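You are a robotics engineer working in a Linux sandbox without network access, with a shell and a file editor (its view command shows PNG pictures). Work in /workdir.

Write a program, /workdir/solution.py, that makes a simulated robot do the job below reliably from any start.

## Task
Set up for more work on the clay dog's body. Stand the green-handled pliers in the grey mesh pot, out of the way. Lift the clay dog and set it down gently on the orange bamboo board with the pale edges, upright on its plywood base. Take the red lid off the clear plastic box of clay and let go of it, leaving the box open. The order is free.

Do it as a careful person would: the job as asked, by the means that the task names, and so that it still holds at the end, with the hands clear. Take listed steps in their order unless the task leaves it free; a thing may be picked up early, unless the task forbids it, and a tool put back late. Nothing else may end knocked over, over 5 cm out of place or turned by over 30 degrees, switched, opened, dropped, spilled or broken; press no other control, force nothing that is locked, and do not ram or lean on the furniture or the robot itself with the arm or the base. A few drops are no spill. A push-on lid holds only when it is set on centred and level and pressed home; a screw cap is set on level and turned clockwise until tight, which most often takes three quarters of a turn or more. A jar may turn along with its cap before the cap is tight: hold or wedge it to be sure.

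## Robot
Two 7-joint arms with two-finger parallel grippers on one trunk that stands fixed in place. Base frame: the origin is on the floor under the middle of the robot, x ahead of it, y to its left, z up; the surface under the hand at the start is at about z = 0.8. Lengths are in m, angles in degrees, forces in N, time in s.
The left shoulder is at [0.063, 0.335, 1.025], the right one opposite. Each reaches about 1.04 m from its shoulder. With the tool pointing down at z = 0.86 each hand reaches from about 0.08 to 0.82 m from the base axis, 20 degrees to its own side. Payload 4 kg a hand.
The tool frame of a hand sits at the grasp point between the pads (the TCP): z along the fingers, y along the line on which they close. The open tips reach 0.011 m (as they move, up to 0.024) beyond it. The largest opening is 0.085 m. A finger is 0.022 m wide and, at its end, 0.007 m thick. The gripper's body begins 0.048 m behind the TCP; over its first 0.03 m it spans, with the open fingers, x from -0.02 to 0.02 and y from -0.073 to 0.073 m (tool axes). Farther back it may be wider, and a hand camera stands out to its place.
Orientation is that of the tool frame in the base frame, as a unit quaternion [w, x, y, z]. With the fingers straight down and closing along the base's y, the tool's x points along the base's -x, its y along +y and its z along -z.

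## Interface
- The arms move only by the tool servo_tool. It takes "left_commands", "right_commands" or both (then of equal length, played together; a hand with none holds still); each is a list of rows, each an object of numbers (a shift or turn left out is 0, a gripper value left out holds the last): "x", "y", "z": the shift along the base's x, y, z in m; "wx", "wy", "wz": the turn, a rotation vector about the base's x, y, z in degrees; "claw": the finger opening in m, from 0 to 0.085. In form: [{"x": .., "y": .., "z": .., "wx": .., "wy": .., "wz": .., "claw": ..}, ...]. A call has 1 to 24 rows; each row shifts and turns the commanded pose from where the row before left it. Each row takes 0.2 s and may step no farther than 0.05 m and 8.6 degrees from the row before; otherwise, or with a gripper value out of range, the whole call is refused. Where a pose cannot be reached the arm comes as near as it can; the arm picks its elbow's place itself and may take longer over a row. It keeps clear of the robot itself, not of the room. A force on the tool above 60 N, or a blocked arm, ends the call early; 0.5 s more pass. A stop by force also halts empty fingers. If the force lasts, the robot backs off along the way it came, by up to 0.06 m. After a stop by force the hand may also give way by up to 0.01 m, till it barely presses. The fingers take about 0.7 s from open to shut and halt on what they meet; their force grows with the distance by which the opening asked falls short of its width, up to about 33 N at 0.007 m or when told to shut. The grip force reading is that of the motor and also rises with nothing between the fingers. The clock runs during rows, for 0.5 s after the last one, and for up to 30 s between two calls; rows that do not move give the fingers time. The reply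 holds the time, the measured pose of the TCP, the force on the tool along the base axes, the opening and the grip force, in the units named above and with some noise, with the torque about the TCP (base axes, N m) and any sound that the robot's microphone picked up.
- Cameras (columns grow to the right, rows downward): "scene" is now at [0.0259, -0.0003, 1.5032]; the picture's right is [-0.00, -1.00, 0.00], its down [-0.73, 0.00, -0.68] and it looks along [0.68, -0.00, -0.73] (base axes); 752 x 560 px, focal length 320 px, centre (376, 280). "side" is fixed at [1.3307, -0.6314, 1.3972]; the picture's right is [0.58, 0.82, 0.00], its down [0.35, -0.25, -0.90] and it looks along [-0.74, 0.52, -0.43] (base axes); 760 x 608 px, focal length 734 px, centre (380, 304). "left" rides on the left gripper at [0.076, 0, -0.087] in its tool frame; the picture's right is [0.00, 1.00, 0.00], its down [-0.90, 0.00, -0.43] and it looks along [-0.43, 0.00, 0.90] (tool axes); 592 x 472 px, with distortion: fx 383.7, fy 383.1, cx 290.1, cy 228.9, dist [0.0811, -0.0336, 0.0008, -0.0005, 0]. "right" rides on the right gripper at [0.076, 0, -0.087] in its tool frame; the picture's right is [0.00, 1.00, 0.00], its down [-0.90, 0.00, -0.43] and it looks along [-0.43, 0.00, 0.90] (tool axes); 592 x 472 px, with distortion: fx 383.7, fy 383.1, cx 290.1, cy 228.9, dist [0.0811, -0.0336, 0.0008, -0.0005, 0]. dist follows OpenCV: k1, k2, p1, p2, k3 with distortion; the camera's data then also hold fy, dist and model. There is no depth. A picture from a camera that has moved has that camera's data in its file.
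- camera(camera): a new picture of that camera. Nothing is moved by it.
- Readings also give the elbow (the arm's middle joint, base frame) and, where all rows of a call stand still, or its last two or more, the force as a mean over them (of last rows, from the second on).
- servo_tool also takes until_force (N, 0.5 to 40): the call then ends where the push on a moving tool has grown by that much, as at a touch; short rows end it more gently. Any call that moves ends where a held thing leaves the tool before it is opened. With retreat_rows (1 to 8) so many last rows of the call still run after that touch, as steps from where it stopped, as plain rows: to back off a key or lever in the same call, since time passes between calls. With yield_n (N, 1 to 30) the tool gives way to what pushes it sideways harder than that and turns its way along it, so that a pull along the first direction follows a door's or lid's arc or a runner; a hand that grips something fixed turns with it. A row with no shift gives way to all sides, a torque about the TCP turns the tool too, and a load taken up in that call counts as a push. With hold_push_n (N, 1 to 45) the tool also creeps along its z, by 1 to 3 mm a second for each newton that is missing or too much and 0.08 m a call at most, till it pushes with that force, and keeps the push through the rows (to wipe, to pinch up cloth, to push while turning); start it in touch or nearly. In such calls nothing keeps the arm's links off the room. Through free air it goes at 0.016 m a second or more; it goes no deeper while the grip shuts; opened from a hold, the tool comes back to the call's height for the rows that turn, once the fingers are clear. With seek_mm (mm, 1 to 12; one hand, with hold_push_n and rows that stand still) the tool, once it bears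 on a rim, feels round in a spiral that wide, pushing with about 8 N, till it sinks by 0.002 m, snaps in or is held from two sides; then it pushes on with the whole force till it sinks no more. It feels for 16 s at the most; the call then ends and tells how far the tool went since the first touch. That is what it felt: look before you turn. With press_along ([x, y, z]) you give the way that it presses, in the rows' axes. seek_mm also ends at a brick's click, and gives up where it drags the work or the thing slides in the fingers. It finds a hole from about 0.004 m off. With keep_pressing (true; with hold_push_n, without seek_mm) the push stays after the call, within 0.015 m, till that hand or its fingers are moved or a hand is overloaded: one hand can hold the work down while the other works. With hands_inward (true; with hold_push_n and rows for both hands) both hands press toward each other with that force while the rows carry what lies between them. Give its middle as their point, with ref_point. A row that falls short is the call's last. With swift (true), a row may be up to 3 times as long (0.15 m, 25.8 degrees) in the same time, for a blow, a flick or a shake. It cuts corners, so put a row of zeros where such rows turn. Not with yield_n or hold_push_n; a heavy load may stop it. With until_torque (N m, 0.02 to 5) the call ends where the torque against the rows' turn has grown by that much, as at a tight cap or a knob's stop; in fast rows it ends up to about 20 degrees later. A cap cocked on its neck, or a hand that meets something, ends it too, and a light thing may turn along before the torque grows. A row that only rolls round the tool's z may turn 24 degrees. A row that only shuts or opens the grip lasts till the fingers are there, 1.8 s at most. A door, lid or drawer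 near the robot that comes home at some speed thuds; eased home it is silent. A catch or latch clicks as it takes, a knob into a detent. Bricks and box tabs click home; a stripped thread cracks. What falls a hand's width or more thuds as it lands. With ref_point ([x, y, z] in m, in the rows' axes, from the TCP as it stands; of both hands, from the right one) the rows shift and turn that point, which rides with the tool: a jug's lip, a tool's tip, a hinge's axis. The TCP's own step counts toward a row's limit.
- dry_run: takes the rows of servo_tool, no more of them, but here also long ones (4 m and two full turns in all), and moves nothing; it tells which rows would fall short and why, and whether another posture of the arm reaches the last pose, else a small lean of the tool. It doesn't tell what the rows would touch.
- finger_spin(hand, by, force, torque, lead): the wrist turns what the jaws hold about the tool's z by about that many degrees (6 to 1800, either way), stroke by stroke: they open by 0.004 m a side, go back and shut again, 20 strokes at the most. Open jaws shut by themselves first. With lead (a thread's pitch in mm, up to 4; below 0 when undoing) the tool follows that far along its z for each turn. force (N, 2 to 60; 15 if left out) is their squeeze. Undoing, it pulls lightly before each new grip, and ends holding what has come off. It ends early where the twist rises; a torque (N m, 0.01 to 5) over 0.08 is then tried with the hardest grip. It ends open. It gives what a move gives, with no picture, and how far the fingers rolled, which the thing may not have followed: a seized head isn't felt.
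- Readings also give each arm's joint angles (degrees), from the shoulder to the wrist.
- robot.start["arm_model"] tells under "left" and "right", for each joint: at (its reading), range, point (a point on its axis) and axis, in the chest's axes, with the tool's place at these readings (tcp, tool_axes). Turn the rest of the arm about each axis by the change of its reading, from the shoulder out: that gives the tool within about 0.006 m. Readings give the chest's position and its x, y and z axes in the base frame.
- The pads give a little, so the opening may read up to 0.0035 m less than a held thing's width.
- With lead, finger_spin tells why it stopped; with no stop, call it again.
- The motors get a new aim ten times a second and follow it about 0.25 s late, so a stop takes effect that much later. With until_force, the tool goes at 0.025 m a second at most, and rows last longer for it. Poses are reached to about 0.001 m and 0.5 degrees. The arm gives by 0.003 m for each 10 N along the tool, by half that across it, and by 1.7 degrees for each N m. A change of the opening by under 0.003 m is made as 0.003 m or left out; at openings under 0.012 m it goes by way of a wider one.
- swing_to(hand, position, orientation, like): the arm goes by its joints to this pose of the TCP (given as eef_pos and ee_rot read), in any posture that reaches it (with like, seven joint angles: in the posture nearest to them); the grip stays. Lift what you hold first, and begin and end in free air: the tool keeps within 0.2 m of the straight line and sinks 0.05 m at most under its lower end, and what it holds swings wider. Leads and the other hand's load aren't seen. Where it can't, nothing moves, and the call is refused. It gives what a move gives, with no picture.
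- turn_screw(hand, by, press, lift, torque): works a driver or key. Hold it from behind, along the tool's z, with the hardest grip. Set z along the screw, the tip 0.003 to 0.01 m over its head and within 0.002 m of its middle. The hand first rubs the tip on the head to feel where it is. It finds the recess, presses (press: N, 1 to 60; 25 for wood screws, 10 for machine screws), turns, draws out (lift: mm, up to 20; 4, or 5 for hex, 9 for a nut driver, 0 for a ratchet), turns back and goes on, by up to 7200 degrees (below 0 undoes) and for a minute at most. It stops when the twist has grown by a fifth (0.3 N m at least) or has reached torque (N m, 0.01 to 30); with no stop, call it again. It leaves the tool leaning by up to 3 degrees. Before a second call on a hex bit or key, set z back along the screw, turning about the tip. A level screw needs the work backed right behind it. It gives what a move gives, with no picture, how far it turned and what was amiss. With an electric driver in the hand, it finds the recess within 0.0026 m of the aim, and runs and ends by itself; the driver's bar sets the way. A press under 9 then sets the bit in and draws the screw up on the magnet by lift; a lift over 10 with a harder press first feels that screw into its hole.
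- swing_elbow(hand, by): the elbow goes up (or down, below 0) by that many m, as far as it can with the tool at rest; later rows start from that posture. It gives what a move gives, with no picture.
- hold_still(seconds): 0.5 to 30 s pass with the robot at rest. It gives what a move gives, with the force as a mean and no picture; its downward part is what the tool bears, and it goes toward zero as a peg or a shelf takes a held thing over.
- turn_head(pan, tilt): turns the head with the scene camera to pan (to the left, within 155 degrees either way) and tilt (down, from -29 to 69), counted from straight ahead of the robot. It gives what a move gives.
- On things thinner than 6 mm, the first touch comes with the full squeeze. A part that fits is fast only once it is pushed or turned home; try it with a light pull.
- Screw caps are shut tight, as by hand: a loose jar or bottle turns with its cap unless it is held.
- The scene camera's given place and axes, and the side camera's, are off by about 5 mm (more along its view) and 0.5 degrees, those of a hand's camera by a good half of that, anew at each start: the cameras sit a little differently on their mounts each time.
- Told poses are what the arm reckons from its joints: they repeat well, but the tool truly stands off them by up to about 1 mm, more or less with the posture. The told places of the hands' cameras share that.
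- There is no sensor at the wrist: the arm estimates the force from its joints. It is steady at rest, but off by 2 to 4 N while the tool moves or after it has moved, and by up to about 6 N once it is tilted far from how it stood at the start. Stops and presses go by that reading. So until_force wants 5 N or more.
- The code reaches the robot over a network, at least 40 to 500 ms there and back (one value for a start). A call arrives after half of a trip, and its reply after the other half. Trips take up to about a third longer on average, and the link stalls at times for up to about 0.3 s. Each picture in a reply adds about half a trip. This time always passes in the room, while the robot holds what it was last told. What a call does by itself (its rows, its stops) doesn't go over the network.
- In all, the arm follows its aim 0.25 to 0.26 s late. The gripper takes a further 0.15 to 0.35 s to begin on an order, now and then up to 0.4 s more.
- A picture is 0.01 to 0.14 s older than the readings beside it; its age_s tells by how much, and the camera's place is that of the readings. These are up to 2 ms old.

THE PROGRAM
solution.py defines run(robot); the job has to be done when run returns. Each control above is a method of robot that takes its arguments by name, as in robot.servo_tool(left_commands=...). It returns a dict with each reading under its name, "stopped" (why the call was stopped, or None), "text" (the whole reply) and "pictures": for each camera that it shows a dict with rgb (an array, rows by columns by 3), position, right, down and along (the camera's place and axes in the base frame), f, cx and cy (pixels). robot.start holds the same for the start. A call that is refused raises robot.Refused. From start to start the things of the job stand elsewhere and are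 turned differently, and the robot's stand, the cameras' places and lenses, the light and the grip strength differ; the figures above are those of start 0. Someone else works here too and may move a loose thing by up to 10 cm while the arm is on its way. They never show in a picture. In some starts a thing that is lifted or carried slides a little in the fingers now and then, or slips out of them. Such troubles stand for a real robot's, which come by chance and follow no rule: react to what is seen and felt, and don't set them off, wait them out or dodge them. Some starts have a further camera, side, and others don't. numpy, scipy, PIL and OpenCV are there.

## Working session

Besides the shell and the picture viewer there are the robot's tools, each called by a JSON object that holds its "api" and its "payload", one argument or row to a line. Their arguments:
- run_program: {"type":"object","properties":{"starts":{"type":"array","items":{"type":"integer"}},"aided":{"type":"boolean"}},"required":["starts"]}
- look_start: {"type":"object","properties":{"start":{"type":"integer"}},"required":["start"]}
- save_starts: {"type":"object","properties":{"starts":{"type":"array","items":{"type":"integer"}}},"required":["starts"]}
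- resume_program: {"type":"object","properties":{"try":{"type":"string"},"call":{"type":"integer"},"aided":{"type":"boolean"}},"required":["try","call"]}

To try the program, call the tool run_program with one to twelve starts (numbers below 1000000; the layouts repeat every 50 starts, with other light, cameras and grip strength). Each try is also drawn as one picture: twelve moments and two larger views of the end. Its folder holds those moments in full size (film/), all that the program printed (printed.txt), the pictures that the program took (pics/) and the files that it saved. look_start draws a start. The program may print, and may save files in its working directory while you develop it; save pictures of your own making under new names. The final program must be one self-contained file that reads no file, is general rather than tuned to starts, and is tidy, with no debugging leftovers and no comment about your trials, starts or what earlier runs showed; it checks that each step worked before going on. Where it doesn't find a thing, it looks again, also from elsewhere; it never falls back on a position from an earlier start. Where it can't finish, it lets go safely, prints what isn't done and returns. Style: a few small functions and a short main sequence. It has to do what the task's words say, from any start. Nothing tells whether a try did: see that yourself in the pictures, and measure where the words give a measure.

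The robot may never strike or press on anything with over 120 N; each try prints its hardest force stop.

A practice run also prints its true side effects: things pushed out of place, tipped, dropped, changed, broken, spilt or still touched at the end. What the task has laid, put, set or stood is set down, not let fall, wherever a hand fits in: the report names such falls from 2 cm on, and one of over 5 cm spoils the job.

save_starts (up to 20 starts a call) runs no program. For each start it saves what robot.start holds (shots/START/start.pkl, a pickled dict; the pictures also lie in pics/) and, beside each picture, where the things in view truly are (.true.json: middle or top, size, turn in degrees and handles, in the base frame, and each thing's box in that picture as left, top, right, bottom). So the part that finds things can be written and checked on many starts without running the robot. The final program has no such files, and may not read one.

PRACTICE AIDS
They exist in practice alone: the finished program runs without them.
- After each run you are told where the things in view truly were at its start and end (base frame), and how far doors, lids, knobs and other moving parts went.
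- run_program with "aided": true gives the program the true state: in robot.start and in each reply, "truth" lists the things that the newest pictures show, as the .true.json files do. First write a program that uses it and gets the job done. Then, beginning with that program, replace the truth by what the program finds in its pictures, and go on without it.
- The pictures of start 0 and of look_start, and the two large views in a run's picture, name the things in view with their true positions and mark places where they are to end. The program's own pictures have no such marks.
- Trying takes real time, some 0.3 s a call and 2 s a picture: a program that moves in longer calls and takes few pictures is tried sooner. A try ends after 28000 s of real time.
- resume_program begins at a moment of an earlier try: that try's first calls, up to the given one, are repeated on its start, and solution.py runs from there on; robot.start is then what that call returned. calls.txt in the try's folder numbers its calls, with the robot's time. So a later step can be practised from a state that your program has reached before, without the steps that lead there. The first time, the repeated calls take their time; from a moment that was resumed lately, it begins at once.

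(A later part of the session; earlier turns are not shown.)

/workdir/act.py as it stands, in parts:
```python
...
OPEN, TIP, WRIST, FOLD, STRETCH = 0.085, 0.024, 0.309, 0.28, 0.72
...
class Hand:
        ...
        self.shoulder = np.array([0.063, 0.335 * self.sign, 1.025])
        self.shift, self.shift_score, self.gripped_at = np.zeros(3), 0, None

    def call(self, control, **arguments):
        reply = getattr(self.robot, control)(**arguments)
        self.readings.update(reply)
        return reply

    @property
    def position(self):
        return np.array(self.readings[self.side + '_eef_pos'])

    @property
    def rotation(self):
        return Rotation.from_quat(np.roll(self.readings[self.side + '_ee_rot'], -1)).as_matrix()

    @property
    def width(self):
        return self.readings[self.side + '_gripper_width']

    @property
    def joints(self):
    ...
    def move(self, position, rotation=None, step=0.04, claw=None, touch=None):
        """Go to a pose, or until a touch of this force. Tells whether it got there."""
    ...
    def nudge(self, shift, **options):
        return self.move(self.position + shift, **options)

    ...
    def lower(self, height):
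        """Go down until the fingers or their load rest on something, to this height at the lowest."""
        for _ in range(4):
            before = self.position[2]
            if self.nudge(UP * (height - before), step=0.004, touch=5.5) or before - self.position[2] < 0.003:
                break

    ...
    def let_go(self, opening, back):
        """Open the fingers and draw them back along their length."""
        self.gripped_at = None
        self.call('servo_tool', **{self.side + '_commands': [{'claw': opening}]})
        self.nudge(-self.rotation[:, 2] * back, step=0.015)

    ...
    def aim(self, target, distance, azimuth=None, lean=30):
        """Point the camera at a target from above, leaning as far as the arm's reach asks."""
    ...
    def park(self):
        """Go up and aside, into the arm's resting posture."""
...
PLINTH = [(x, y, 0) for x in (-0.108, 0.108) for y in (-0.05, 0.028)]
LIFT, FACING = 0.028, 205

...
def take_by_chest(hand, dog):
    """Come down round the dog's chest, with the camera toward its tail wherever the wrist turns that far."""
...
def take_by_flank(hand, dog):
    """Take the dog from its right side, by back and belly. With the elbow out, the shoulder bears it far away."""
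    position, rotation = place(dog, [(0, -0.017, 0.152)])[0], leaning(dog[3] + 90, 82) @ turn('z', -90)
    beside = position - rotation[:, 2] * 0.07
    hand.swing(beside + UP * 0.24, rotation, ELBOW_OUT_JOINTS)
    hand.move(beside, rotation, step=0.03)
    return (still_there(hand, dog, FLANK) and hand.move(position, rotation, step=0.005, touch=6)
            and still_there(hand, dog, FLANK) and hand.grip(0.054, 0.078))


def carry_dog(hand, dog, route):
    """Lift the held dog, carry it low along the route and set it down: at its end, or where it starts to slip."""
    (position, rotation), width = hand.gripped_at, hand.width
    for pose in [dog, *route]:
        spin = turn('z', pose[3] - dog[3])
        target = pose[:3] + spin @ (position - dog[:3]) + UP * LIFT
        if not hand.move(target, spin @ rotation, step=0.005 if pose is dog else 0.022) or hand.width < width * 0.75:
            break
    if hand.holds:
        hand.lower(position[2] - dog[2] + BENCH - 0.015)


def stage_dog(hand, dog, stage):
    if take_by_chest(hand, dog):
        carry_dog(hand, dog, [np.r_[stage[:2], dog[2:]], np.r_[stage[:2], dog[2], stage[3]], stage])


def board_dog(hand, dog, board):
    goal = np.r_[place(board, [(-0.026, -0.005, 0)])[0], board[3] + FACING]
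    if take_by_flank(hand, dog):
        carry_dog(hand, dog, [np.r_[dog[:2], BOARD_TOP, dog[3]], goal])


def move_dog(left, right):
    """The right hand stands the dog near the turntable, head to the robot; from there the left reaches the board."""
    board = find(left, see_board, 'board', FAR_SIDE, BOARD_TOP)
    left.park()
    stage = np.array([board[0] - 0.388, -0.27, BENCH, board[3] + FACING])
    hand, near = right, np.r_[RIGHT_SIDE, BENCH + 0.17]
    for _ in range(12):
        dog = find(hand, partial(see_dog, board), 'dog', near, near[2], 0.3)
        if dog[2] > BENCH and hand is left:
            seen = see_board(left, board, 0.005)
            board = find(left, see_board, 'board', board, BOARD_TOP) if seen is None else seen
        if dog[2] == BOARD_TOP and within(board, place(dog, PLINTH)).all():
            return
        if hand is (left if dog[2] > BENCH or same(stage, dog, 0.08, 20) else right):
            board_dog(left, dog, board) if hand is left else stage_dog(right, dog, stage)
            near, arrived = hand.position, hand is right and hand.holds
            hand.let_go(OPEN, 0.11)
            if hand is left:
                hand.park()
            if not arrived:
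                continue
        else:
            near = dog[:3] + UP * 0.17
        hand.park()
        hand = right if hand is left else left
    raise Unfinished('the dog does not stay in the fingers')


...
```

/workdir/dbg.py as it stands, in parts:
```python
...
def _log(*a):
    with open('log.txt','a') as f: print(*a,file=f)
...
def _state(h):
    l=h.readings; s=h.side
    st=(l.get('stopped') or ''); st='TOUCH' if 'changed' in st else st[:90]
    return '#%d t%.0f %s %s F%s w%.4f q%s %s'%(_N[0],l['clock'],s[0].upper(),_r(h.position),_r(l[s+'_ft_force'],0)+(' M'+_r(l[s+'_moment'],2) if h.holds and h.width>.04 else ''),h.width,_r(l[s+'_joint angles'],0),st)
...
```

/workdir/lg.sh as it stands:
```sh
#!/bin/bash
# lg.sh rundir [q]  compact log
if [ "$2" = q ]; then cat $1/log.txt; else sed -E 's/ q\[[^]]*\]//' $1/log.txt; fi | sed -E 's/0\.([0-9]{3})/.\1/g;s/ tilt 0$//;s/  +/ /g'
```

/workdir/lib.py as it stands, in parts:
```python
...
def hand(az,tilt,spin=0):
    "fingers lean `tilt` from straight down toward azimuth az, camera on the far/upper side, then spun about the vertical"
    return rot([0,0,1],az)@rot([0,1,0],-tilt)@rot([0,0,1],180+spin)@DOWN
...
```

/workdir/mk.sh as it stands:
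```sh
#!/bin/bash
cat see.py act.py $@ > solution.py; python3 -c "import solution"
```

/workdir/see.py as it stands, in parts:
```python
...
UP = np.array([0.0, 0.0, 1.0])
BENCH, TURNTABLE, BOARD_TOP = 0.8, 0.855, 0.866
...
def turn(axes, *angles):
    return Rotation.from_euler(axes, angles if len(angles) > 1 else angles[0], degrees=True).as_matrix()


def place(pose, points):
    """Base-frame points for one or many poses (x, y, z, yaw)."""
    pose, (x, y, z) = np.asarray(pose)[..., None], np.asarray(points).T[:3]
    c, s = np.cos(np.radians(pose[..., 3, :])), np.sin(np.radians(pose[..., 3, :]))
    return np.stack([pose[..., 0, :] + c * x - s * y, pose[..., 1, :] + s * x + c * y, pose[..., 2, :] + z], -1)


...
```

```bash
cd /workdir; ./lg.sh runs/027_start78 | grep -n -E "carry|flank|chest|let_go|park|dog" | head -70; ls runs/027_start78 runs/027_start78/film
```

```text
1:park #2 t8 L [.369 .469 1.272] F[-3 -0 1] w.0851 
2:park swing #3 t10 L [.370 .470 1.270] F[-1 1 0] w.0851 
3:park #5 t18 R [.369 -.471 1.271] F[0 1 1] w.0851 
46:let_go #65 t120 L [.517 .331 .954] F[-2 2 1] w.0244 
50:park #69 t129 L [.371 .471 1.271] F[-2 2 1] w.0851 
51:park swing #70 t133 L [.370 .470 1.270] F[-3 -0 -1] w.0851 
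52:park #71 t137 R [.370 -.470 1.270] F[-1 2 1] w.0851 
57:park #78 t151 L [.369 .470 1.269] F[-2 1 -1] w.0851 
59:see_dog #82 t156 R [.448 -.340 1.274] F[-0 3 2] w.0851 
60: SEE #84 dog [.401 -.386 .800] 309 score 0.96 err [-0.3 -2.5 0.0] 0.4
62:see_dog #88 t164 R [.352 -.403 1.155] F[-2 4 1] w.0851 
63: SEE #90 dog [.398 -.383 .800] 307 score 0.98 err [-2.9 0.6 0.0] -2.5
64:take_by_chest #91 t172 R [.390 -.405 1.091] F[-1 -1 2] w.0851 
65:take_by_chest #92 t178 R [.389 -.405 .960] F[-2 0 -0] w.0851 
69:take_by_chest GRIP True #99 t188 R [.389 -.404 .961] F[-3 1 1] M[0.02 -0.73 0.29] w.0535 
70:carry_dog #100 t190 R [.389 -.405 .987] F[-0 0 1] M[-0.05 -0.16 0.14] w.0469 
71:carry_dog #101 t193 R [.443 -.294 .992] F[-2 -6 8] M[-0.34 -0.23 0.06] w.0449 ERR 5 1
72:carry_dog #102 t196 R [.431 -.263 .993] F[-1 -0 19] M[-0.27 -0.28 0.70] w.0429 ERR 6 2
73:carry_dog #103 t197 R [.430 -.263 .994] F[2 3 28] M[-0.18 -0.31 0.81] w.0416 ERR 6 1
74:carry_dog #104 t199 R [.431 -.262 .996] F[-0 1 4] w.0373 TOUCH 
75:let_go #106 t205 R [.429 -.266 1.103] F[2 -1 -0] w.0851 ERR 7 2
76:park #107 t206 R [.430 -.266 1.120] F[-1 -0 -0] w.0851 
77:park #108 t209 R [.370 -.470 1.270] F[1 2 1] w.0851 
79:see_dog #112 t217 L [.357 -.213 1.294] F[-2 2 -2] w.0851 
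80: SEE #114 dog [.441 -.272 .800] 223 score 0.97 err [0.6 -0.4 0.0] 0.7
82:see_dog #118 t225 L [.395 -.248 1.181] F[-0 3 -0] w.0851 
83: SEE #120 dog [.441 -.274 .800] 224 score 0.77 err [0.7 -2.0 0.0] 2.0
84:take_by_flank swing #121 t235 L [.381 -.211 1.202] F[-1 2 -3] w.0851 
85:take_by_flank #122 t238 L [.381 -.213 .963] F[-1 6 -2] w.0851 
89:take_by_flank #129 t249 L [.428 -.262 .952] F[-1 3 -1] w.0851 
93:take_by_flank GRIP True #136 t258 L [.428 -.262 .952] F[-1 3 -2] M[-0.80 -0.36 0.00] w.0700 
94:carry_dog #137 t260 L [.428 -.262 .981] F[-1 5 -12] M[-0.59 -0.50 -0.34] w.0700 
95:carry_dog #138 t262 L [.429 -.262 1.045] F[-1 3 -12] M[-0.53 -0.39 -0.39] w.0700 
96:carry_dog #139 t268 L [.804 .049 1.049] F[-3 5 -10] M[-0.48 -0.39 -0.33] w.0693 
97:carry_dog #140 t271 L [.804 .049 1.024] F[-3 4 -8] M[-0.52 -0.45 -0.04] w.0693 TOUCH 
98:carry_dog #141 t272 L [.804 .049 1.024] F[-3 4 -6] M[-0.51 -0.61 0.05] w.0693 TOUCH 
99:let_go #143 t276 L [.724 .123 1.035] F[-0 4 -11] w.0855 
100:park #144 t279 L [.724 .123 1.218] F[-2 6 -12] w.0855 
101:park swing #145 t287 L [.371 .470 1.270] F[-1 1 -1] w.0851 
103:see_dog #149 t294 L [.688 .050 1.313] F[-2 2 -1] w.0851 
104: SEE #151 dog [.456 -.299 .800] 0 score 0.00 err [-322.1 -699.9 69.0] -147.0 tilt 97
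106:see_dog #155 t302 L [.574 -.145 1.303] F[-2 2 -1] w.0851 
107: SEE #157 dog [.352 -.548 .800] 0 score 0.00 err [-426.0 -949.0 69.0] -147.0 tilt 97
109:see_dog #161 t312 L [.686 .137 1.314] F[-2 2 -2] w.0851 
110: SEE #163 dog [.452 -.198 .800] 0 score 0.00 err [-326.0 -599.0 69.0] -147.0 tilt 97
112:see_dog #167 t321 L [.432 .001 1.328] F[-2 3 -3] w.0851 
113: SEE #169 dog [.419 .062 .800] -6 score 0.07 err [-358.7 -339.1 69.0] -152.7 tilt 97
115:see_dog #173 t330 L [.442 .263 1.327] F[-1 2 -0] w.0851 
116: SEE #175 dog [.484 .293 .800] 95 score 0.09 err [-294.4 -107.7 69.0] -51.7 tilt 97
117:park #176 t335 L [.369 .470 1.270] F[-3 -0 -1] w.0851 
runs/027_start78:
008_see_pot.pkl
011_see_pot.pkl
015_see_board.pkl
018_see_board.pkl
021_see_pliers.pkl
024_see_pliers.pkl
028_see_pliers.pkl
031_see_pliers.pkl
034_see_pliers.pkl
043_insert_pliers.pkl
045_insert_pliers.pkl
048_insert_pliers.pkl
050_insert_pliers.pkl
053_insert_pliers.pkl
055_insert_pliers.pkl
058_insert_pliers.pkl
060_insert_pliers.pkl
068_stow_pliers.pkl
074_see_board.pkl
077_see_board.pkl
081_see_dog.pkl
084_see_dog.pkl
087_see_dog.pkl
090_see_dog.pkl
095_still_there.pkl
098_still_there.pkl
111_see_dog.pkl
114_see_dog.pkl
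117_see_dog.pkl
120_see_dog.pkl
125_still_there.pkl
128_still_there.pkl
132_still_there.pkl
135_still_there.pkl
148_see_dog.pkl
151_see_dog.pkl
154_see_dog.pkl
157_see_dog.pkl
160_see_dog.pkl
163_see_dog.pkl
166_see_dog.pkl
169_see_dog.pkl
172_see_dog.pkl
175_see_dog.pkl
calls.txt
film
film.png
log.txt
pics
printed.txt
solution.py

runs/027_start78/film:
00_0s.png
01_22s.png
02_45s.png
03_63s.png
04_87s.png
05_105s.png
06_137s.png
07_161s.png
08_193s.png
09_235s.png
10_292s.png
11_335s.png
```

View /workdir/runs/027_start78/film.png

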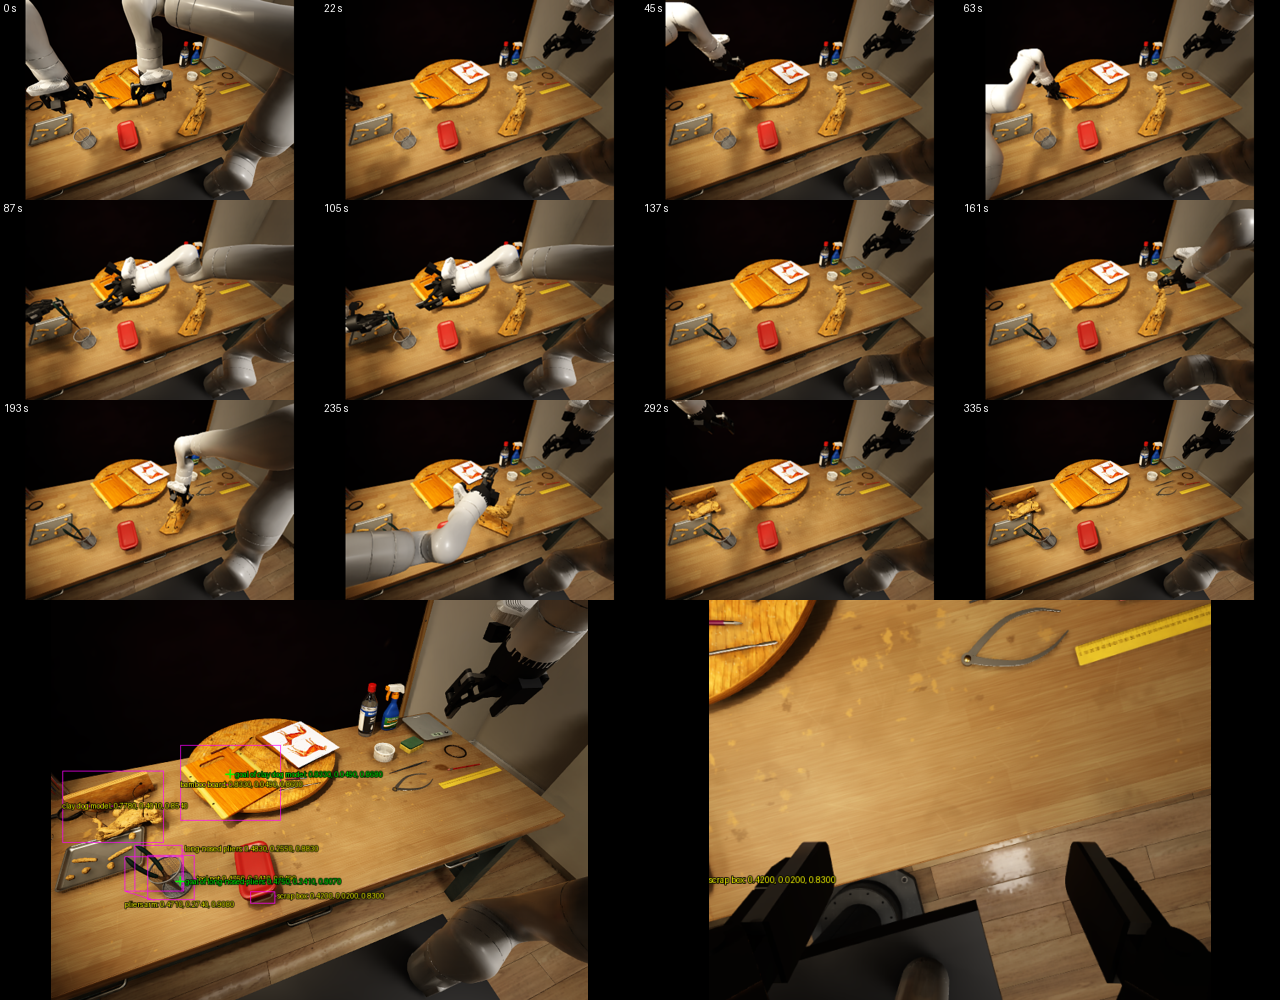

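```bash
cd /workdir; for s in 73 74 75 76 77 79 100 101 102 103 105; do echo "== $s"; ./lg.sh runs/027_start$s | awk '/take_by_flank GRIP/{f=1} f&&/carry_dog|let_go|flank GRIP/{print} f&&/park/{print; f=0}' | cut -c1-100; done; sed -n 136,146p runs/027_start78/calls.txt | cut -c1-200
```

```text
== 73
take_by_flank GRIP True #137 t268 L [.491 -.256 .952] F[1 2 7] M[0.57 -0.06 -0.29] w.0696 
carry_dog #138 t271 L [.491 -.256 .979] F[0 1 -11] M[-0.19 -0.65 -0.50] w.0692 
carry_dog #139 t273 L [.491 -.256 1.045] F[1 1 -11] M[-0.14 -0.62 -0.40] w.0692 
carry_dog #140 t278 L [.854 .047 1.046] F[1 2 -9] M[0.04 -0.49 -0.40] w.0684 
carry_dog #141 t281 L [.854 .048 1.020] F[2 -1 -7] M[0.13 -0.84 -0.27] w.0684 TOUCH 
carry_dog #142 t283 L [.853 .047 1.019] F[1 -0 -6] M[0.22 -0.90 -0.30] w.0684 TOUCH 
let_go #144 t288 L [.775 .124 1.034] F[2 2 -0] w.0852 
park #145 t290 L [.775 .124 1.220] F[1 1 -1] w.0852 
== 74
take_by_flank GRIP True #137 t238 L [.484 -.253 .953] F[-2 -4 7] M[0.36 -0.04 0.73] w.0683 
carry_dog #138 t241 L [.484 -.254 .979] F[-3 -3 -5] M[0.84 -0.01 0.25] w.0683 
carry_dog #139 t243 L [.485 -.253 1.046] F[-4 -2 -6] M[0.57 -0.16 0.54] w.0683 
carry_dog #140 t248 L [.851 .099 1.046] F[-3 -2 -5] M[0.48 0.01 0.30] w.0683 
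carry_dog #141 t251 L [.852 .100 1.019] F[-5 -2 -0] M[0.75 -0.40 0.54] w.0683 TOUCH 
carry_dog #142 t252 L [.852 .100 1.019] F[-6 -2 0] M[0.85 -0.34 0.57] w.0683 TOUCH 
let_go #144 t257 L [.773 .175 1.034] F[-4 -3 4] w.0848 
park #145 t259 L [.773 .176 1.220] F[-3 -3 2] w.0848 
== 75
take_by_flank GRIP True #164 t291 L [.490 -.254 .953] F[-1 -1 -1] M[0.32 -0.20 -0.25] w.0693 
carry_dog #165 t293 L [.490 -.255 .980] F[-2 -2 -9] M[0.21 -0.40 -0.03] w.0693 
carry_dog #166 t295 L [.490 -.254 1.047] F[-1 -2 -10] M[0.25 -0.39 0.06] w.0693 
carry_dog #168 t302 L [.855 .151 1.046] F[-1 -3 -9] M[0.23 -0.23 0.14] w.0689 
carry_dog #169 t304 L [.855 .150 1.018] F[-2 -1 -4] M[0.23 -0.20 -0.05] w.0689 TOUCH 
carry_dog #170 t306 L [.855 .150 1.018] F[-2 -2 -3] M[0.19 -0.46 -0.02] w.0689 TOUCH 
let_go #172 t311 L [.776 .227 1.032] F[0 -2 -2] w.0851 
park #173 t312 L [.776 .227 1.221] F[-1 -2 -0] w.0851 
== 76
take_by_flank GRIP True #139 t266 L [.538 -.254 .953] F[0 -0 1] M[-0.06 -0.40 0.33] w.0695 
carry_dog #140 t268 L [.540 -.254 .979] F[-0 0 -9] M[0.32 -0.24 0.34] w.0695 
carry_dog #141 t271 L [.538 -.255 1.047] F[-0 -0 -9] M[0.34 -0.28 0.53] w.0695 
carry_dog #142 t276 L [.904 .049 1.045] F[-1 -1 -9] M[0.32 -0.36 0.43] w.0695 
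carry_dog #143 t279 L [.904 .049 1.018] F[0 -1 -3] M[0.66 -0.26 0.55] w.0695 TOUCH 
carry_dog #144 t281 L [.903 .048 1.018] F[1 -2 -2] M[0.44 -0.25 0.32] w.0693 TOUCH 
let_go #146 t286 L [.825 .124 1.032] F[-1 0 0] w.0853 
park #147 t288 L [.825 .124 1.220] F[-0 -0 -1] w.0853 
== 77
take_by_flank GRIP True #216 t407 L [.440 -.254 .954] F[-2 2 3] M[0.07 -0.06 0.22] w.0683 
carry_dog #217 t409 L [.440 -.254 .977] F[-2 2 -11] M[-0.17 -0.24 0.07] w.0683 
carry_dog #218 t411 L [.439 -.254 1.046] F[-1 1 -12] M[-0.07 -0.19 0.15] w.0683 
carry_dog #219 t417 L [.802 .049 1.046] F[-1 2 -12] M[-0.27 -0.30 -0.08] w.0683 
carry_dog #220 t420 L [.803 .050 1.019] F[-1 2 -7] M[-0.25 -0.31 0.08] w.0683 TOUCH 
carry_dog #221 t421 L [.802 .050 1.019] F[-3 3 -6] M[-0.14 -0.34 0.09] w.0683 TOUCH 
let_go #223 t426 L [.724 .126 1.034] F[-1 2 -3] w.0852 
park #224 t428 L [.724 .126 1.220] F[-1 2 -4] w.0852 
== 79
take_by_flank GRIP True #144 t248 L [.546 -.249 .953] F[-1 3 4] M[0.38 -0.11 0.25] w.0673 
carry_dog #145 t250 L [.546 -.251 .977] F[-0 -2 -9] M[0.49 0.04 0.19] w.0673 
carry_dog #146 t252 L [.546 -.250 1.044] F[-0 -2 -8] M[0.54 0.04 0.27] w.0673 
carry_dog #147 t258 L [.907 .049 1.045] F[1 -1 -10] M[0.32 -0.27 0.03] w.0654 
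carry_dog #148 t260 L [.907 .049 1.023] F[-1 -0 -7] M[0.36 -0.49 0.26] w.0654 TOUCH 
carry_dog #149 t262 L [.908 .049 1.021] F[-0 -2 -5] M[0.60 -0.77 0.14] w.0654 TOUCH 
let_go #151 t266 L [.827 .123 1.034] F[-0 -2 1] w.0851 
park #152 t269 L [.827 .124 1.218] F[-1 -2 0] w.0851 
== 100
take_by_flank GRIP True #138 t211 L [.440 -.256 .953] F[0 5 5] M[0.71 -0.01 -0.16] w.0692 
carry_dog #139 t213 L [.439 -.256 .979] F[0 4 -6] M[0.51 -0.10 -0.17] w.0692 
carry_dog #140 t215 L [.439 -.256 1.046] F[1 2 -6] M[0.67 0.01 -0.01] w.0692 
carry_dog #141 t220 L [.805 .099 1.046] F[2 2 -5] M[0.61 0.10 -0.13] w.0692 
carry_dog #142 t223 L [.805 .099 1.018] F[0 2 -1] M[0.51 0.05 0.02] w.0692 TOUCH 
carry_dog #143 t224 L [.804 .099 1.018] F[1 2 1] M[0.93 0.06 -0.07] w.0692 TOUCH 
let_go #145 t229 L [.725 .174 1.032] F[1 3 4] w.0851 
park #146 t230 L [.725 .175 1.221] F[1 4 3] w.0851 
== 101
take_by_flank GRIP True #174 t293 L [.475 -.256 .953] F[1 -2 1] M[-0.05 -0.15 0.24] w.0688 
carry_dog #175 t297 L [.476 -.256 .981] F[-0 0 -8] M[0.34 -0.45 0.08] w.0652 
carry_dog #176 t298 L [.475 -.256 1.046] F[-1 -0 -9] M[0.02 -0.42 0.38] w.0652 
carry_dog #177 t304 L [.851 .050 1.047] F[1 -0 -8] M[0.35 -0.24 0.19] w.0652 
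carry_dog #178 t306 L [.850 .049 1.022] F[1 -0 -4] M[0.31 -0.47 -0.03] w.0652 TOUCH 
carry_dog #179 t307 L [.851 .050 1.020] F[-0 -2 -3] M[0.34 -0.86 0.28] w.0652 TOUCH 
let_go #181 t312 L [.769 .124 1.036] F[-1 -1 0] w.0851 
park #182 t314 L [.770 .124 1.219] F[0 -1 0] w.0851 
== 102
take_by_flank GRIP True #139 t228 L [.528 -.259 .952] F[2 0 0] M[0.45 0.48 -0.22] w.0697 
carry_dog #140 t230 L [.528 -.259 .980] F[2 -1 -10] M[0.06 0.14 -0.26] w.0697 
carry_dog #141 t231 L [.528 -.259 1.045] F[3 -1 -11] M[0.19 -0.11 -0.34] w.0697 
carry_dog #143 t239 L [.901 .150 1.046] F[2 -1 -10] M[0.14 -0.08 -0.27] w.0697 
carry_dog #144 t242 L [.900 .150 1.017] F[2 -0 -6] M[-0.06 -0.31 -0.33] w.0697 TOUCH 
carry_dog #145 t243 L [.900 .150 1.017] F[2 -0 -4] M[-0.10 -0.23 -0.40] w.0697 TOUCH 
let_go #147 t248 L [.820 .225 1.030] F[2 -1 -0] w.0851 
park #148 t250 L [.820 .224 1.220] F[3 -1 -1] w.0851 
== 103
take_by_flank GRIP True #200 t335 L [.435 -.256 .953] F[-0 -2 0] M[-0.18 -0.90 0.12] w.0685 
carry_dog #201 t337 L [.433 -.255 .980] F[-2 -2 -10] M[0.40 -0.51 0.21] w.0685 
carry_dog #202 t338 L [.433 -.256 1.047] F[0 -1 -10] M[0.31 -0.30 -0.07] w.0685 
carry_dog #203 t344 L [.803 .100 1.046] F[-0 -2 -10] M[0.41 -0.46 0.13] w.0645 
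carry_dog #204 t346 L [.803 .099 1.024] F[-0 -3 -6] M[0.34 -0.85 0.30] w.0645 TOUCH 
carry_dog #205 t347 L [.803 .099 1.023] F[-1 -3 -5] M[0.47 -0.95 0.11] w.0645 TOUCH 
let_go #207 t353 L [.724 .174 1.037] F[-0 -2 -1] w.0853 
park #208 t354 L [.724 .175 1.220] F[-1 -2 -2] w.0853 
== 105
take_by_flank GRIP True #119 t232 L [.539 -.222 .953] F[0 -4 6] M[-0.07 -0.07 0.68] w.0688 
carry_dog #120 t235 L [.539 -.222 .979] F[-2 -2 -7] M[0.14 -0.21 0.46] w.0688 
carry_dog #121 t237 L [.539 -.221 1.046] F[-2 -4 -7] M[0.24 -0.43 0.68] w.0677 
carry_dog #122 t242 L [.854 .098 1.045] F[-3 -2 -7] M[0.22 -0.52 0.69] w.0641 
carry_dog #123 t245 L [.854 .098 1.025] F[-2 -3 -4] M[0.41 -0.88 0.61] w.0641 TOUCH 
carry_dog #124 t246 L [.854 .098 1.024] F[-2 -3 -2] M[0.48 -1.08 0.56] w.0641 TOUCH 
let_go #126 t252 L [.774 .171 1.037] F[-3 -3 1] w.0853 
park #127 t254 L [.774 .172 1.220] F[-2 -2 1] w.0853 
136 258.0 s servo_tool
137 260.5 s servo_tool
138 262.2 s servo_tool
139 267.9 s servo_tool
140 270.6 s servo_tool
141 272.1 s servo_tool
142 274.0 s servo_tool
143 276.5 s servo_tool
144 278.6 s servo_tool
145 287.2 s swing_to
146 290.8 s servo_tool
```

```bash
cd /workdir; cat > x2.py <<'EOF'

def run(robot):
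    readings = dict(robot.start)
    left, right = Hand(robot, 'left', readings), Hand(robot, 'right', readings)
    left.gripped_at = (left.position, left.rotation)
    def show(tag):
        left.call('hold_still', seconds=1.0)
        rep = left.call('camera', camera='left')
        from PIL import Image
        Image.fromarray(rep['pictures']['left']['rgb']).save(tag + '_l.png')
        t = _T.get('clay dog model')
        _log(tag, _state(left), t and (t['centre'], t.get('yaw'), t.get('tilt')))
        rep = left.call('camera', camera='right')
        Image.fromarray(rep['pictures']['right']['rgb']).save(tag + '_r.png')
        t = _T.get('clay dog model')
        _log(tag, t and (t['centre'], t.get('yaw'), t.get('tilt')))
    right.aim(np.array([0.82, 0.03, 0.97]), 0.36, azimuth=60, lean=70)
    show('a')
    left.lower(0.95)
    show('b')
    left.call('servo_tool', left_commands=[{'claw': OPEN}])
    show('c')
    left.nudge(-left.rotation[:, 2] * 0.02, step=0.015)
    show('d')
    left.nudge(-left.rotation[:, 2] * 0.04, step=0.015)
    show('e')
EOF
./mk.sh dbg.py x2.py
```

```text
(no output)
```

{"api": "resume_program", "payload": {
  "try": "027_start78",
  "call": 139,
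  "aided": true
}}

```text
start 78: the program ran to its end; ended at 298 s after 21 calls; force stops 0; side effects: dog model is still touched; picture: runs/028_start78/film.png
truly, at the start (base frame, m): long-nosed pliers middle [0.743, 0.108, 0.871], turned -121.0 degrees; tool pot middle [0.476, 0.242, 0.849], turned 174.0 degrees; clay dog model middle [0.401, -0.384, 0.923], turned -141.0 degrees; bamboo board middle [0.838, 0.052, 0.86], turned -69.0 degrees; scrap box middle [0.42, 0.02, 0.83], turned 0.0 degrees; lid middle [0.42, 0.02, 0.859], turned 0.0 degrees; thick clay roll middle [0.418, 0.022, 0.82]; pliers arm middle [0.775, 0.117, 0.871], turned to 0.0 degrees (shut 0.0, open 32.0)
truly, at the end (base frame, m): long-nosed pliers middle [0.483, 0.255, 0.883], turned -132.0 degrees; tool pot middle [0.475, 0.241, 0.849], turned 174.0 degrees; clay dog model middle [0.764, 0.094, 0.994], turned 150.0 degrees; bamboo board middle [0.834, 0.049, 0.86], turned -67.0 degrees; scrap box middle [0.42, 0.02, 0.83], turned 0.0 degrees; clay strip middle [0.711, 0.067, 0.893]; clay crumb middle [0.876, -0.058, 0.866], turned -25.0 degrees; purple clay shaper middle [0.742, -0.191, 0.858], turned -105.0 degrees; steel spatula middle [0.697, -0.194, 0.858], turned -94.0 degrees; clay twist middle [0.842, -0.176, 0.862]; clay nugget middle [0.766, -0.26, 0.86]; dark loop tool middle [1.02, 0.05, 0.868], turned -67.0 degrees; plywood turntable middle [0.937, -0.101, 0.846], turned to 1.5 degrees (shut 0.0, open 360.0); pale ribbon tool middle [1.034, -0.037, 0.864], turned -42.0 degrees; clay crumb middle [0.978, -0.144, 0.874], turned -88.0 degrees; pliers arm middle [0.471, 0.274, 0.908], turned to 0.0 degrees (shut 0.0, open 32.0)
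truly, parts that move: pliers arm turns from 0 (shut) to 32 (open) degrees: 0 at the start, 0 to 1.3 on the way, 0 at the end; plywood turntable turns from 0 (shut) to 360 (open) degrees: 0 at the start, -0.1 to 1.5 on the way, 1.5 at the end; left bench drawer slides from 0 (shut) to 360 (open) mm: 0 at the start, 0 to 0 on the way, 0 at the end; calipers leg turns from -10 (shut) to 70 (open) degrees: 0 at the start, 0 to 0 on the way, 0 at the end; right bench drawer slides from 0 (shut) to 360 (open) mm: 0 at the start, 0 to 0 on the way, 0 at the end; middle bench drawer slides from 0 (shut) to 360 (open) mm: 0 at the start, 0 to 0 on the way, 0 at the end
```

```bash
cd /workdir; ./lg.sh runs/028_start78; cd runs/028_start78; python3 -c "
from PIL import Image
ims=[Image.open(f'{t}_{s}.png') for t in 'ace' for s in 'lr']
W,H=ims[0].size
o=Image.new('RGB',(W*2,H*3))
for i,m in enumerate(ims): o.paste(m,((i%2)*W,(i//2)*H))
o.save('/workdir/v.png')"
```

```text
aim #1 t272 R [.722 -.140 1.125] F[-4 3 -3] w.0851 
a #3 t274 L [.805 .049 1.049] F[-3 3 -11] M[-0.39 -0.45 -0.14] w.0693 ([.817, .038, 1.018], 137.0, 11)
a ([.817, .039, 1.018], 137.0, 11)
run #5 t278 L [.804 .049 1.024] F[-1 3 -8] M[-0.77 -0.39 -0.26] w.0686 TOUCH 
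run #6 t280 L [.804 .049 1.023] F[-1 4 -5] M[-0.53 -0.38 -0.54] w.0686 TOUCH 
b #8 t282 L [.804 .049 1.023] F[-1 5 -5] M[-0.74 -0.10 -0.70] w.0693 ([.817, .038, .993], 136.0, 10)
b ([.818, .038, .993], 136.0, 10)
c #12 t287 L [.804 .049 1.023] F[-1 6 -6] M[-0.56 -0.23 -0.45] w.0851 ([.806, .048, .988], 135.0, 0)
c ([.806, .048, .988], 135.0, 0)
run #14 t290 L [.789 .063 1.023] F[-1 2 -10] M[-0.54 -0.49 -0.33] w.0855 
 MOVED #16 clay dog model [.806, .048, .988] 135.0 -> [.793, .063, .989] 139.0
d #16 t292 L [.789 .062 1.024] F[-1 2 -11] M[-0.56 -0.52 -0.36] w.0855 ([.793, .063, .989], 139.0, 1)
d ([.793, .063, .989], 139.0, 1)
run #18 t295 L [.760 .089 1.030] F[-1 3 -12] M[-0.69 -0.47 -0.22] w.0855 
 MOVED #20 clay dog model [.793, .063, .989] 139.0 -> [.764, .093, .994] 150.0
e #20 t296 L [.760 .089 1.029] F[0 3 -12] M[-0.77 -0.56 -0.14] w.0851 ([.764, .093, .994], 150.0, 3)
e ([.764, .094, .994], 150.0, 3)
```

View /workdir/v.png

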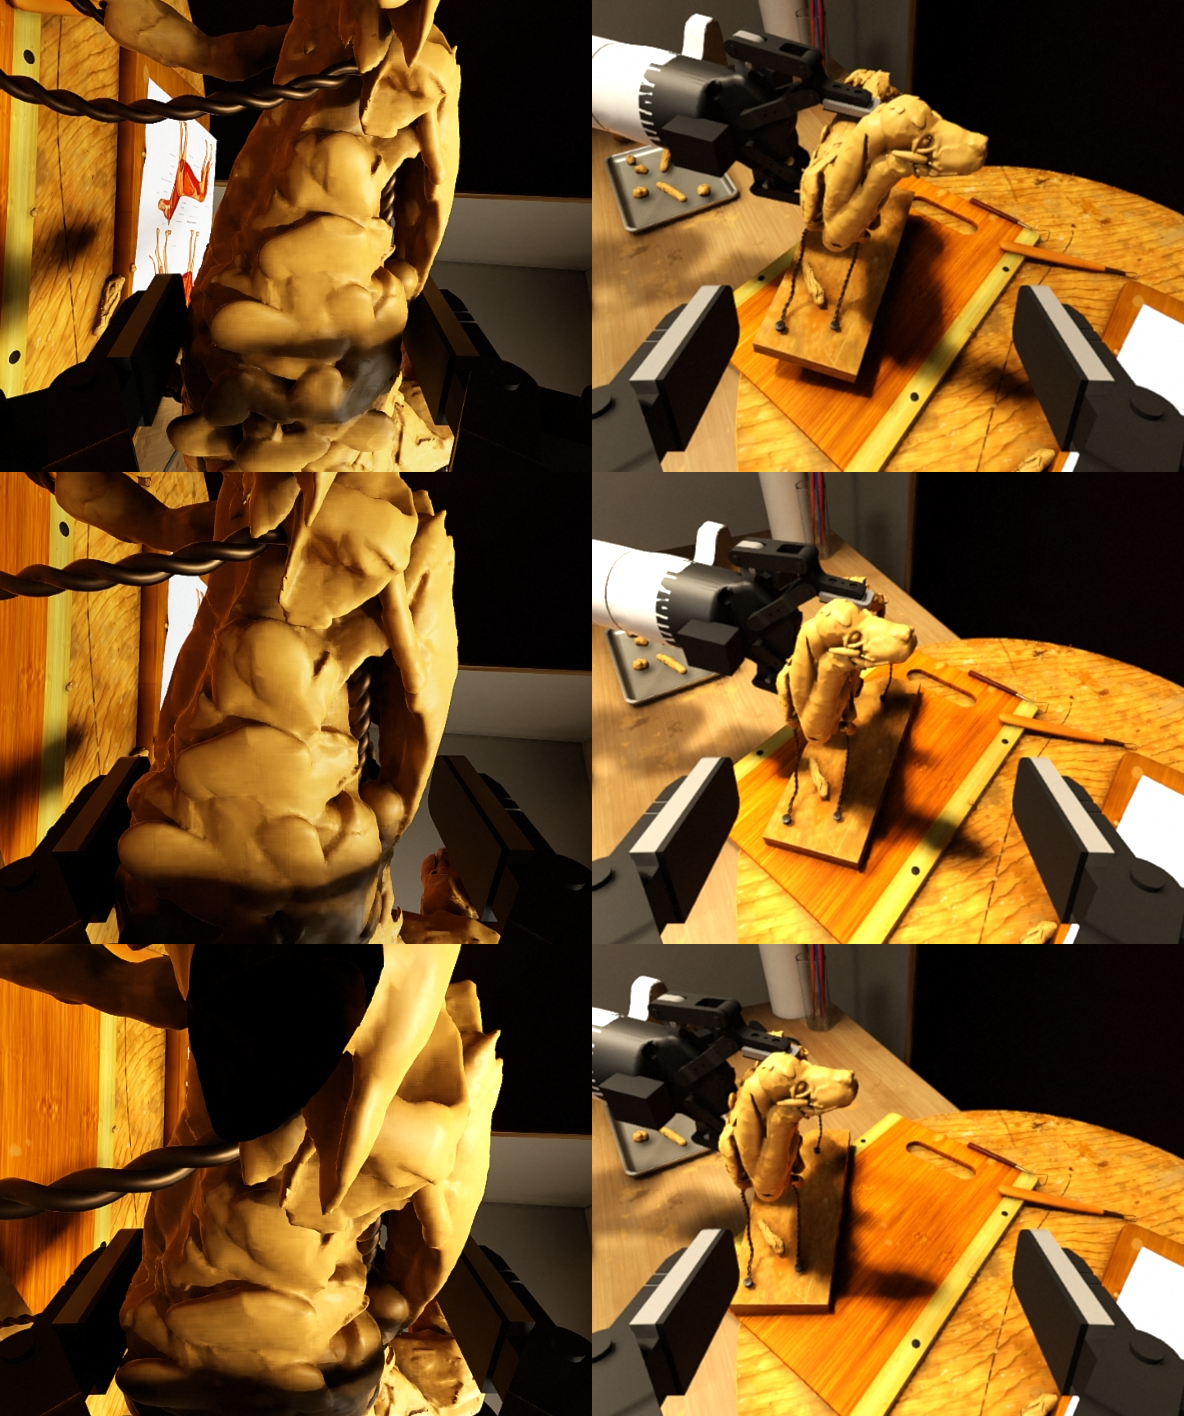

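```bash
cd /workdir; for s in 73 74 75 76 77 79 100 101 102 103 105; do echo "== $s"; ./lg.sh runs/027_start$s | awk '/take_by_chest GRIP/{f=1} f&&/carry_dog|chest GRIP/{print} f&&/let_go/{f=0}' | sed -E 's/take_by_chest//;s/carry_dog//;s/ M\[[^]]*\]//;s/#[0-9]+ t[0-9]+ R //' | tr '\n' '|' | cut -c1-700; echo; done
```

```text
== 73
 GRIP True [.471 -.230 .960] F[-2 -0 -3] w.0540 | [.472 -.229 .988] F[-0 2 -12] w.0540 | [.521 -.261 .988] F[1 2 -10] w.0540 | [.478 -.266 .987] F[0 -0 -11] w.0540 | [.478 -.266 .989] F[-1 0 -11] w.0540 | [.478 -.265 .961] F[1 1 -10] w.0540 TOUCH | [.478 -.265 .961] F[0 2 -10] w.0540 TOUCH |

== 74
 GRIP True [.531 -.294 .961] F[2 -2 1] w.0535 | [.531 -.293 .987] F[0 1 -10] w.0535 | [.499 -.247 .988] F[1 -1 -8] w.0535 | [.474 -.265 .988] F[1 2 -8] w.0535 | [.474 -.266 .988] F[0 1 -8] w.0535 | [.474 -.265 .961] F[0 1 -7] w.0535 TOUCH | [.475 -.265 .961] F[2 0 -7] w.0535 TOUCH |

== 75
 GRIP True [.459 -.078 .961] F[-1 -1 -1] w.0537 | [.459 -.078 .989] F[-2 -0 -8] w.0537 | [.522 -.262 .988] F[-1 -2 -10] w.0537 | [.477 -.264 .989] F[1 -2 -12] w.0537 | [.477 -.264 .989] F[1 -2 -12] w.0537 | [.477 -.265 .961] F[-0 -2 -9] w.0537 TOUCH | [.477 -.265 .961] F[0 -2 -9] w.0537 TOUCH |

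== 76
 GRIP True [.522 -.401 .960] F[-2 -1 -0] w.0540 | [.522 -.400 .989] F[-0 -1 -10] w.0540 | [.568 -.256 .989] F[-1 -1 -9] w.0540 | [.528 -.266 .989] F[0 -1 -8] w.0540 | [.527 -.266 .989] F[-1 -1 -9] w.0540 | [.528 -.266 .961] F[-1 0 -8] w.0540 TOUCH | [.528 -.266 .961] F[-0 -0 -9] w.0540 TOUCH |

== 77
 GRIP True [.545 -.365 .960] F[-1 -2 1] w.0536 | [.545 -.365 .988] F[2 -1 -0] w.0456 | [.470 -.286 .997] F[2 -3 13] w.0376 ERR 10 1| [.470 -.286 .997] F[-1 -1 1] w.0376 TOUCH | GRIP True [.481 -.282 .960] F[-1 -1 0] w.0536 | [.481 -.283 .989] F[-1 -1 -9] w.0536 | [.466 -.285 .989] F[0 0 -9] w.0536 | [.426 -.265 .989] F[-3 -0 -9] w.0536 | [.427 -.265 .988] F[-1 -1 -9] w.0536 | [.426 -.265 .961] F[-1 -0 -6] w.0536 TOUCH | [.426 -.265 .961] F[-1 -0 -6] w.0536 TOUCH |

== 79
 GRIP True [.507 -.138 .961] F[-0 -1 1] w.0536 | [.507 -.135 .988] F[1 -1 -12] w.0536 | [.550 -.247 .989] F[2 1 -10] w.0536 | [.530 -.265 .989] F[3 1 -8] w.0536 | [.529 -.265 .988] F[2 1 -10] w.0536 | [.530 -.264 .961] F[2 -1 -9] w.0536 TOUCH | [.530 -.264 .961] F[2 -1 -9] w.0536 TOUCH |

== 100
 GRIP True [.485 -.335 .962] F[5 -2 1] w.0536 | [.484 -.335 .988] F[2 -0 -11] w.0536 | [.429 -.283 .989] F[2 -1 -9] w.0536 | [.428 -.265 .989] F[2 -1 -9] w.0536 | [.427 -.265 .989] F[2 -1 -8] w.0536 | [.427 -.265 .962] F[2 -1 -7] w.0536 TOUCH | [.428 -.265 .962] F[2 -1 -6] w.0536 TOUCH |

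== 101
 GRIP True [.438 -.327 .960] F[-1 -1 0] w.0536 | [.439 -.326 .988] F[-0 -0 -8] w.0536 | [.506 -.248 .987] F[-1 -0 -8] w.0528 | [.474 -.266 .988] F[0 0 -10] w.0517 | [.475 -.266 .988] F[-1 -0 -9] w.0517 | [.475 -.265 .975] F[-0 1 -8] w.0517 TOUCH | [.475 -.265 .971] F[-1 -1 -6] w.0517 TOUCH | [.475 -.266 .971] F[-0 -0 -8] w.0517 TOUCH |

== 102
 GRIP True [.585 -.327 .960] F[-1 1 2] w.0531 | [.583 -.328 .986] F[0 0 -10] w.0531 | [.530 -.285 .988] F[-0 2 -9] w.0531 | [.526 -.265 .988] F[-1 0 -7] w.0531 | [.524 -.265 .987] F[-0 1 -8] w.0531 | [.524 -.265 .961] F[-2 3 -7] w.0531 TOUCH | [.524 -.265 .961] F[-2 2 -8] w.0531 TOUCH |

== 103
 GRIP True [.414 -.429 .962] F[3 0 0] w.0536 | [.413 -.428 .987] F[0 1 -9] w.0536 | [.424 -.324 .990] F[1 -1 -1] w.0340 stopped in row 5 (right hand): the held thing left the tool; the commanded pose is now the | [.424 -.323 .990] F[1 -1 -0] w.0340 TOUCH | GRIP True [.409 -.369 .961] F[3 -0 2] w.0527 | [.407 -.369 .987] F[1 1 -8] w.0527 | [.427 -.278 .986] F[0 -0 -8] w.0527 | [.427 -.265 .989] F[1 -0 -9] w.0527 | [.427 -.266 .988] F[1 -0 -9] w.0527 | [.426 -.265 .961] F[2 1 -9] w.0527 TOUCH | [.426 -.265 .961] F[2 0 -9] w.0527 TOUCH |

== 105
```

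```bash
cd /workdir; python3 - <<'EOF'
s=open('act.py').read()
s=s.replace('''    @property
    def holds(self):''','''    @property
    def load(self):
        return -self.readings[self.side + '_ft_force'][2]

    @property
    def holds(self):''')
old=s[s.index('def carry_dog('):s.index('def move_dog(')]
new='''def carry_dog(hand, dog, route):
    """Lift the held dog, carry it low along the route and set it down: at its end, or where it starts to slip.

    Gives the load that the hand felt on the way."""
    (position, rotation), width = hand.gripped_at, hand.width
    for pose in [dog, *route]:
        spin = turn('z', pose[3] - dog[3])
        target = pose[:3] + spin @ (position - dog[:3]) + UP * LIFT
        if not hand.move(target, spin @ rotation, step=0.005 if pose is dog else 0.022) or hand.width < width * 0.9:
            break
    load = hand.load
    if hand.holds:
        hand.lower(position[2] - dog[2] + BENCH - 0.015)
    return load


def free_flank(hand, load):
    """Open the fingers and sink them clear of the belly; further, if the dog's load follows them as they draw back."""
    position = hand.position
    level = max([BENCH] + [level for level in (TURNTABLE, BOARD_TOP) if level + WAIST < position[2] + 0.005])
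    hand.let_go(OPEN, 0)
    for sink in (0.001, 0.004, 0.007):
        hand.move(np.r_[position[:2], level + WAIST - sink], step=0.004, touch=15)
        hand.nudge(-hand.rotation[:, 2] * 0.03, step=0.01)
        if hand.load < load - 4:
            return


def stage_dog(hand, dog, stage):
    if take_by_chest(hand, dog):
        carry_dog(hand, dog, [np.r_[stage[:2], dog[2:]], np.r_[stage[:2], dog[2], stage[3]], stage])


def board_dog(hand, dog, board):
    goal = np.r_[place(board, [(-0.026, -0.005, 0)])[0], board[3] + FACING]
    if take_by_flank(hand, dog):
        free_flank(hand, carry_dog(hand, dog, [np.r_[dog[:2], BOARD_TOP, dog[3]], goal]))


'''
s=s.replace(old,new)
s=s.replace("LIFT, FACING = 0.028, 205","LIFT, WAIST, FACING = 0.028, 0.152, 205").replace("[(0, -0.017, 0.152)]","[(0, -0.017, WAIST)]")
open('act.py','w').write(s)
EOF
./mk.sh dbg.py; cat > x2.py <<'EOF'

def run(robot):
    readings = dict(robot.start)
    left, right = Hand(robot, 'left', readings), Hand(robot, 'right', readings)
    left.gripped_at = (left.position, left.rotation)
    load = left.load
    left.lower(0.94)
    free_flank(left, load)
    left.let_go(OPEN, 0.11)
    left.park()
EOF
./mk.sh dbg.py x2.py
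```

```text
(no output)
```

{"api": "resume_program", "payload": {
  "try": "027_start78",
  "call": 139,
  "aided": true
}}

```text
start 78: the program ran to its end; ended at 293 s after 10 calls; force stops 0; side effects: none; picture: runs/029_start78/film.png
truly, at the start (base frame, m): long-nosed pliers middle [0.743, 0.108, 0.871], turned -121.0 degrees; tool pot middle [0.476, 0.242, 0.849], turned 174.0 degrees; clay dog model middle [0.401, -0.384, 0.923], turned -141.0 degrees; bamboo board middle [0.838, 0.052, 0.86], turned -69.0 degrees; scrap box middle [0.42, 0.02, 0.83], turned 0.0 degrees; lid middle [0.42, 0.02, 0.859], turned 0.0 degrees; thick clay roll middle [0.418, 0.022, 0.82]; pliers arm middle [0.775, 0.117, 0.871], turned to 0.0 degrees (shut 0.0, open 32.0)
truly, at the end (base frame, m): long-nosed pliers middle [0.483, 0.255, 0.883], turned -132.0 degrees; tool pot middle [0.475, 0.241, 0.849], turned 174.0 degrees; clay dog model middle [0.81, 0.043, 0.988], turned 136.0 degrees; bamboo board middle [0.833, 0.048, 0.86], turned -67.0 degrees; scrap box middle [0.42, 0.02, 0.83], turned 0.0 degrees; pliers arm middle [0.471, 0.274, 0.908], turned to 0.0 degrees (shut 0.0, open 32.0)
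truly, parts that move: pliers arm turns from 0 (shut) to 32 (open) degrees: 0 at the start, 0 to 0 on the way, 0 at the end; plywood turntable turns from 0 (shut) to 360 (open) degrees: 0.5 at the start, 0.5 to 1.9 on the way, 1.9 at the end
```

```bash
cd /workdir; ./lg.sh runs/029_start78; ./mk.sh dbg.py; cp see.py see_v7.py; cp act.py act_v7.py
```

```text
run #1 t271 L [.803 .048 1.023] F[-1 3 -9] M[-0.60 -0.25 -0.22] w.0700 TOUCH 
run #2 t273 L [.804 .049 1.022] F[-1 5 -9] M[-0.74 -0.33 -0.36] w.0700 TOUCH 
let_go #4 t276 L [.803 .049 1.022] F[-1 4 -1] w.0851 
free_flank #5 t277 L [.804 .048 1.018] F[-3 4 -0] w.0851 
free_flank #6 t279 L [.781 .069 1.021] F[-1 5 -2] w.0851 
let_go #8 t283 L [.703 .143 1.036] F[-1 4 -3] w.0851 
park #9 t285 L [.703 .143 1.220] F[0 6 -3] w.0851 
park swing #10 t293 L [.370 .470 1.270] F[-0 2 -2] w.0851 
```

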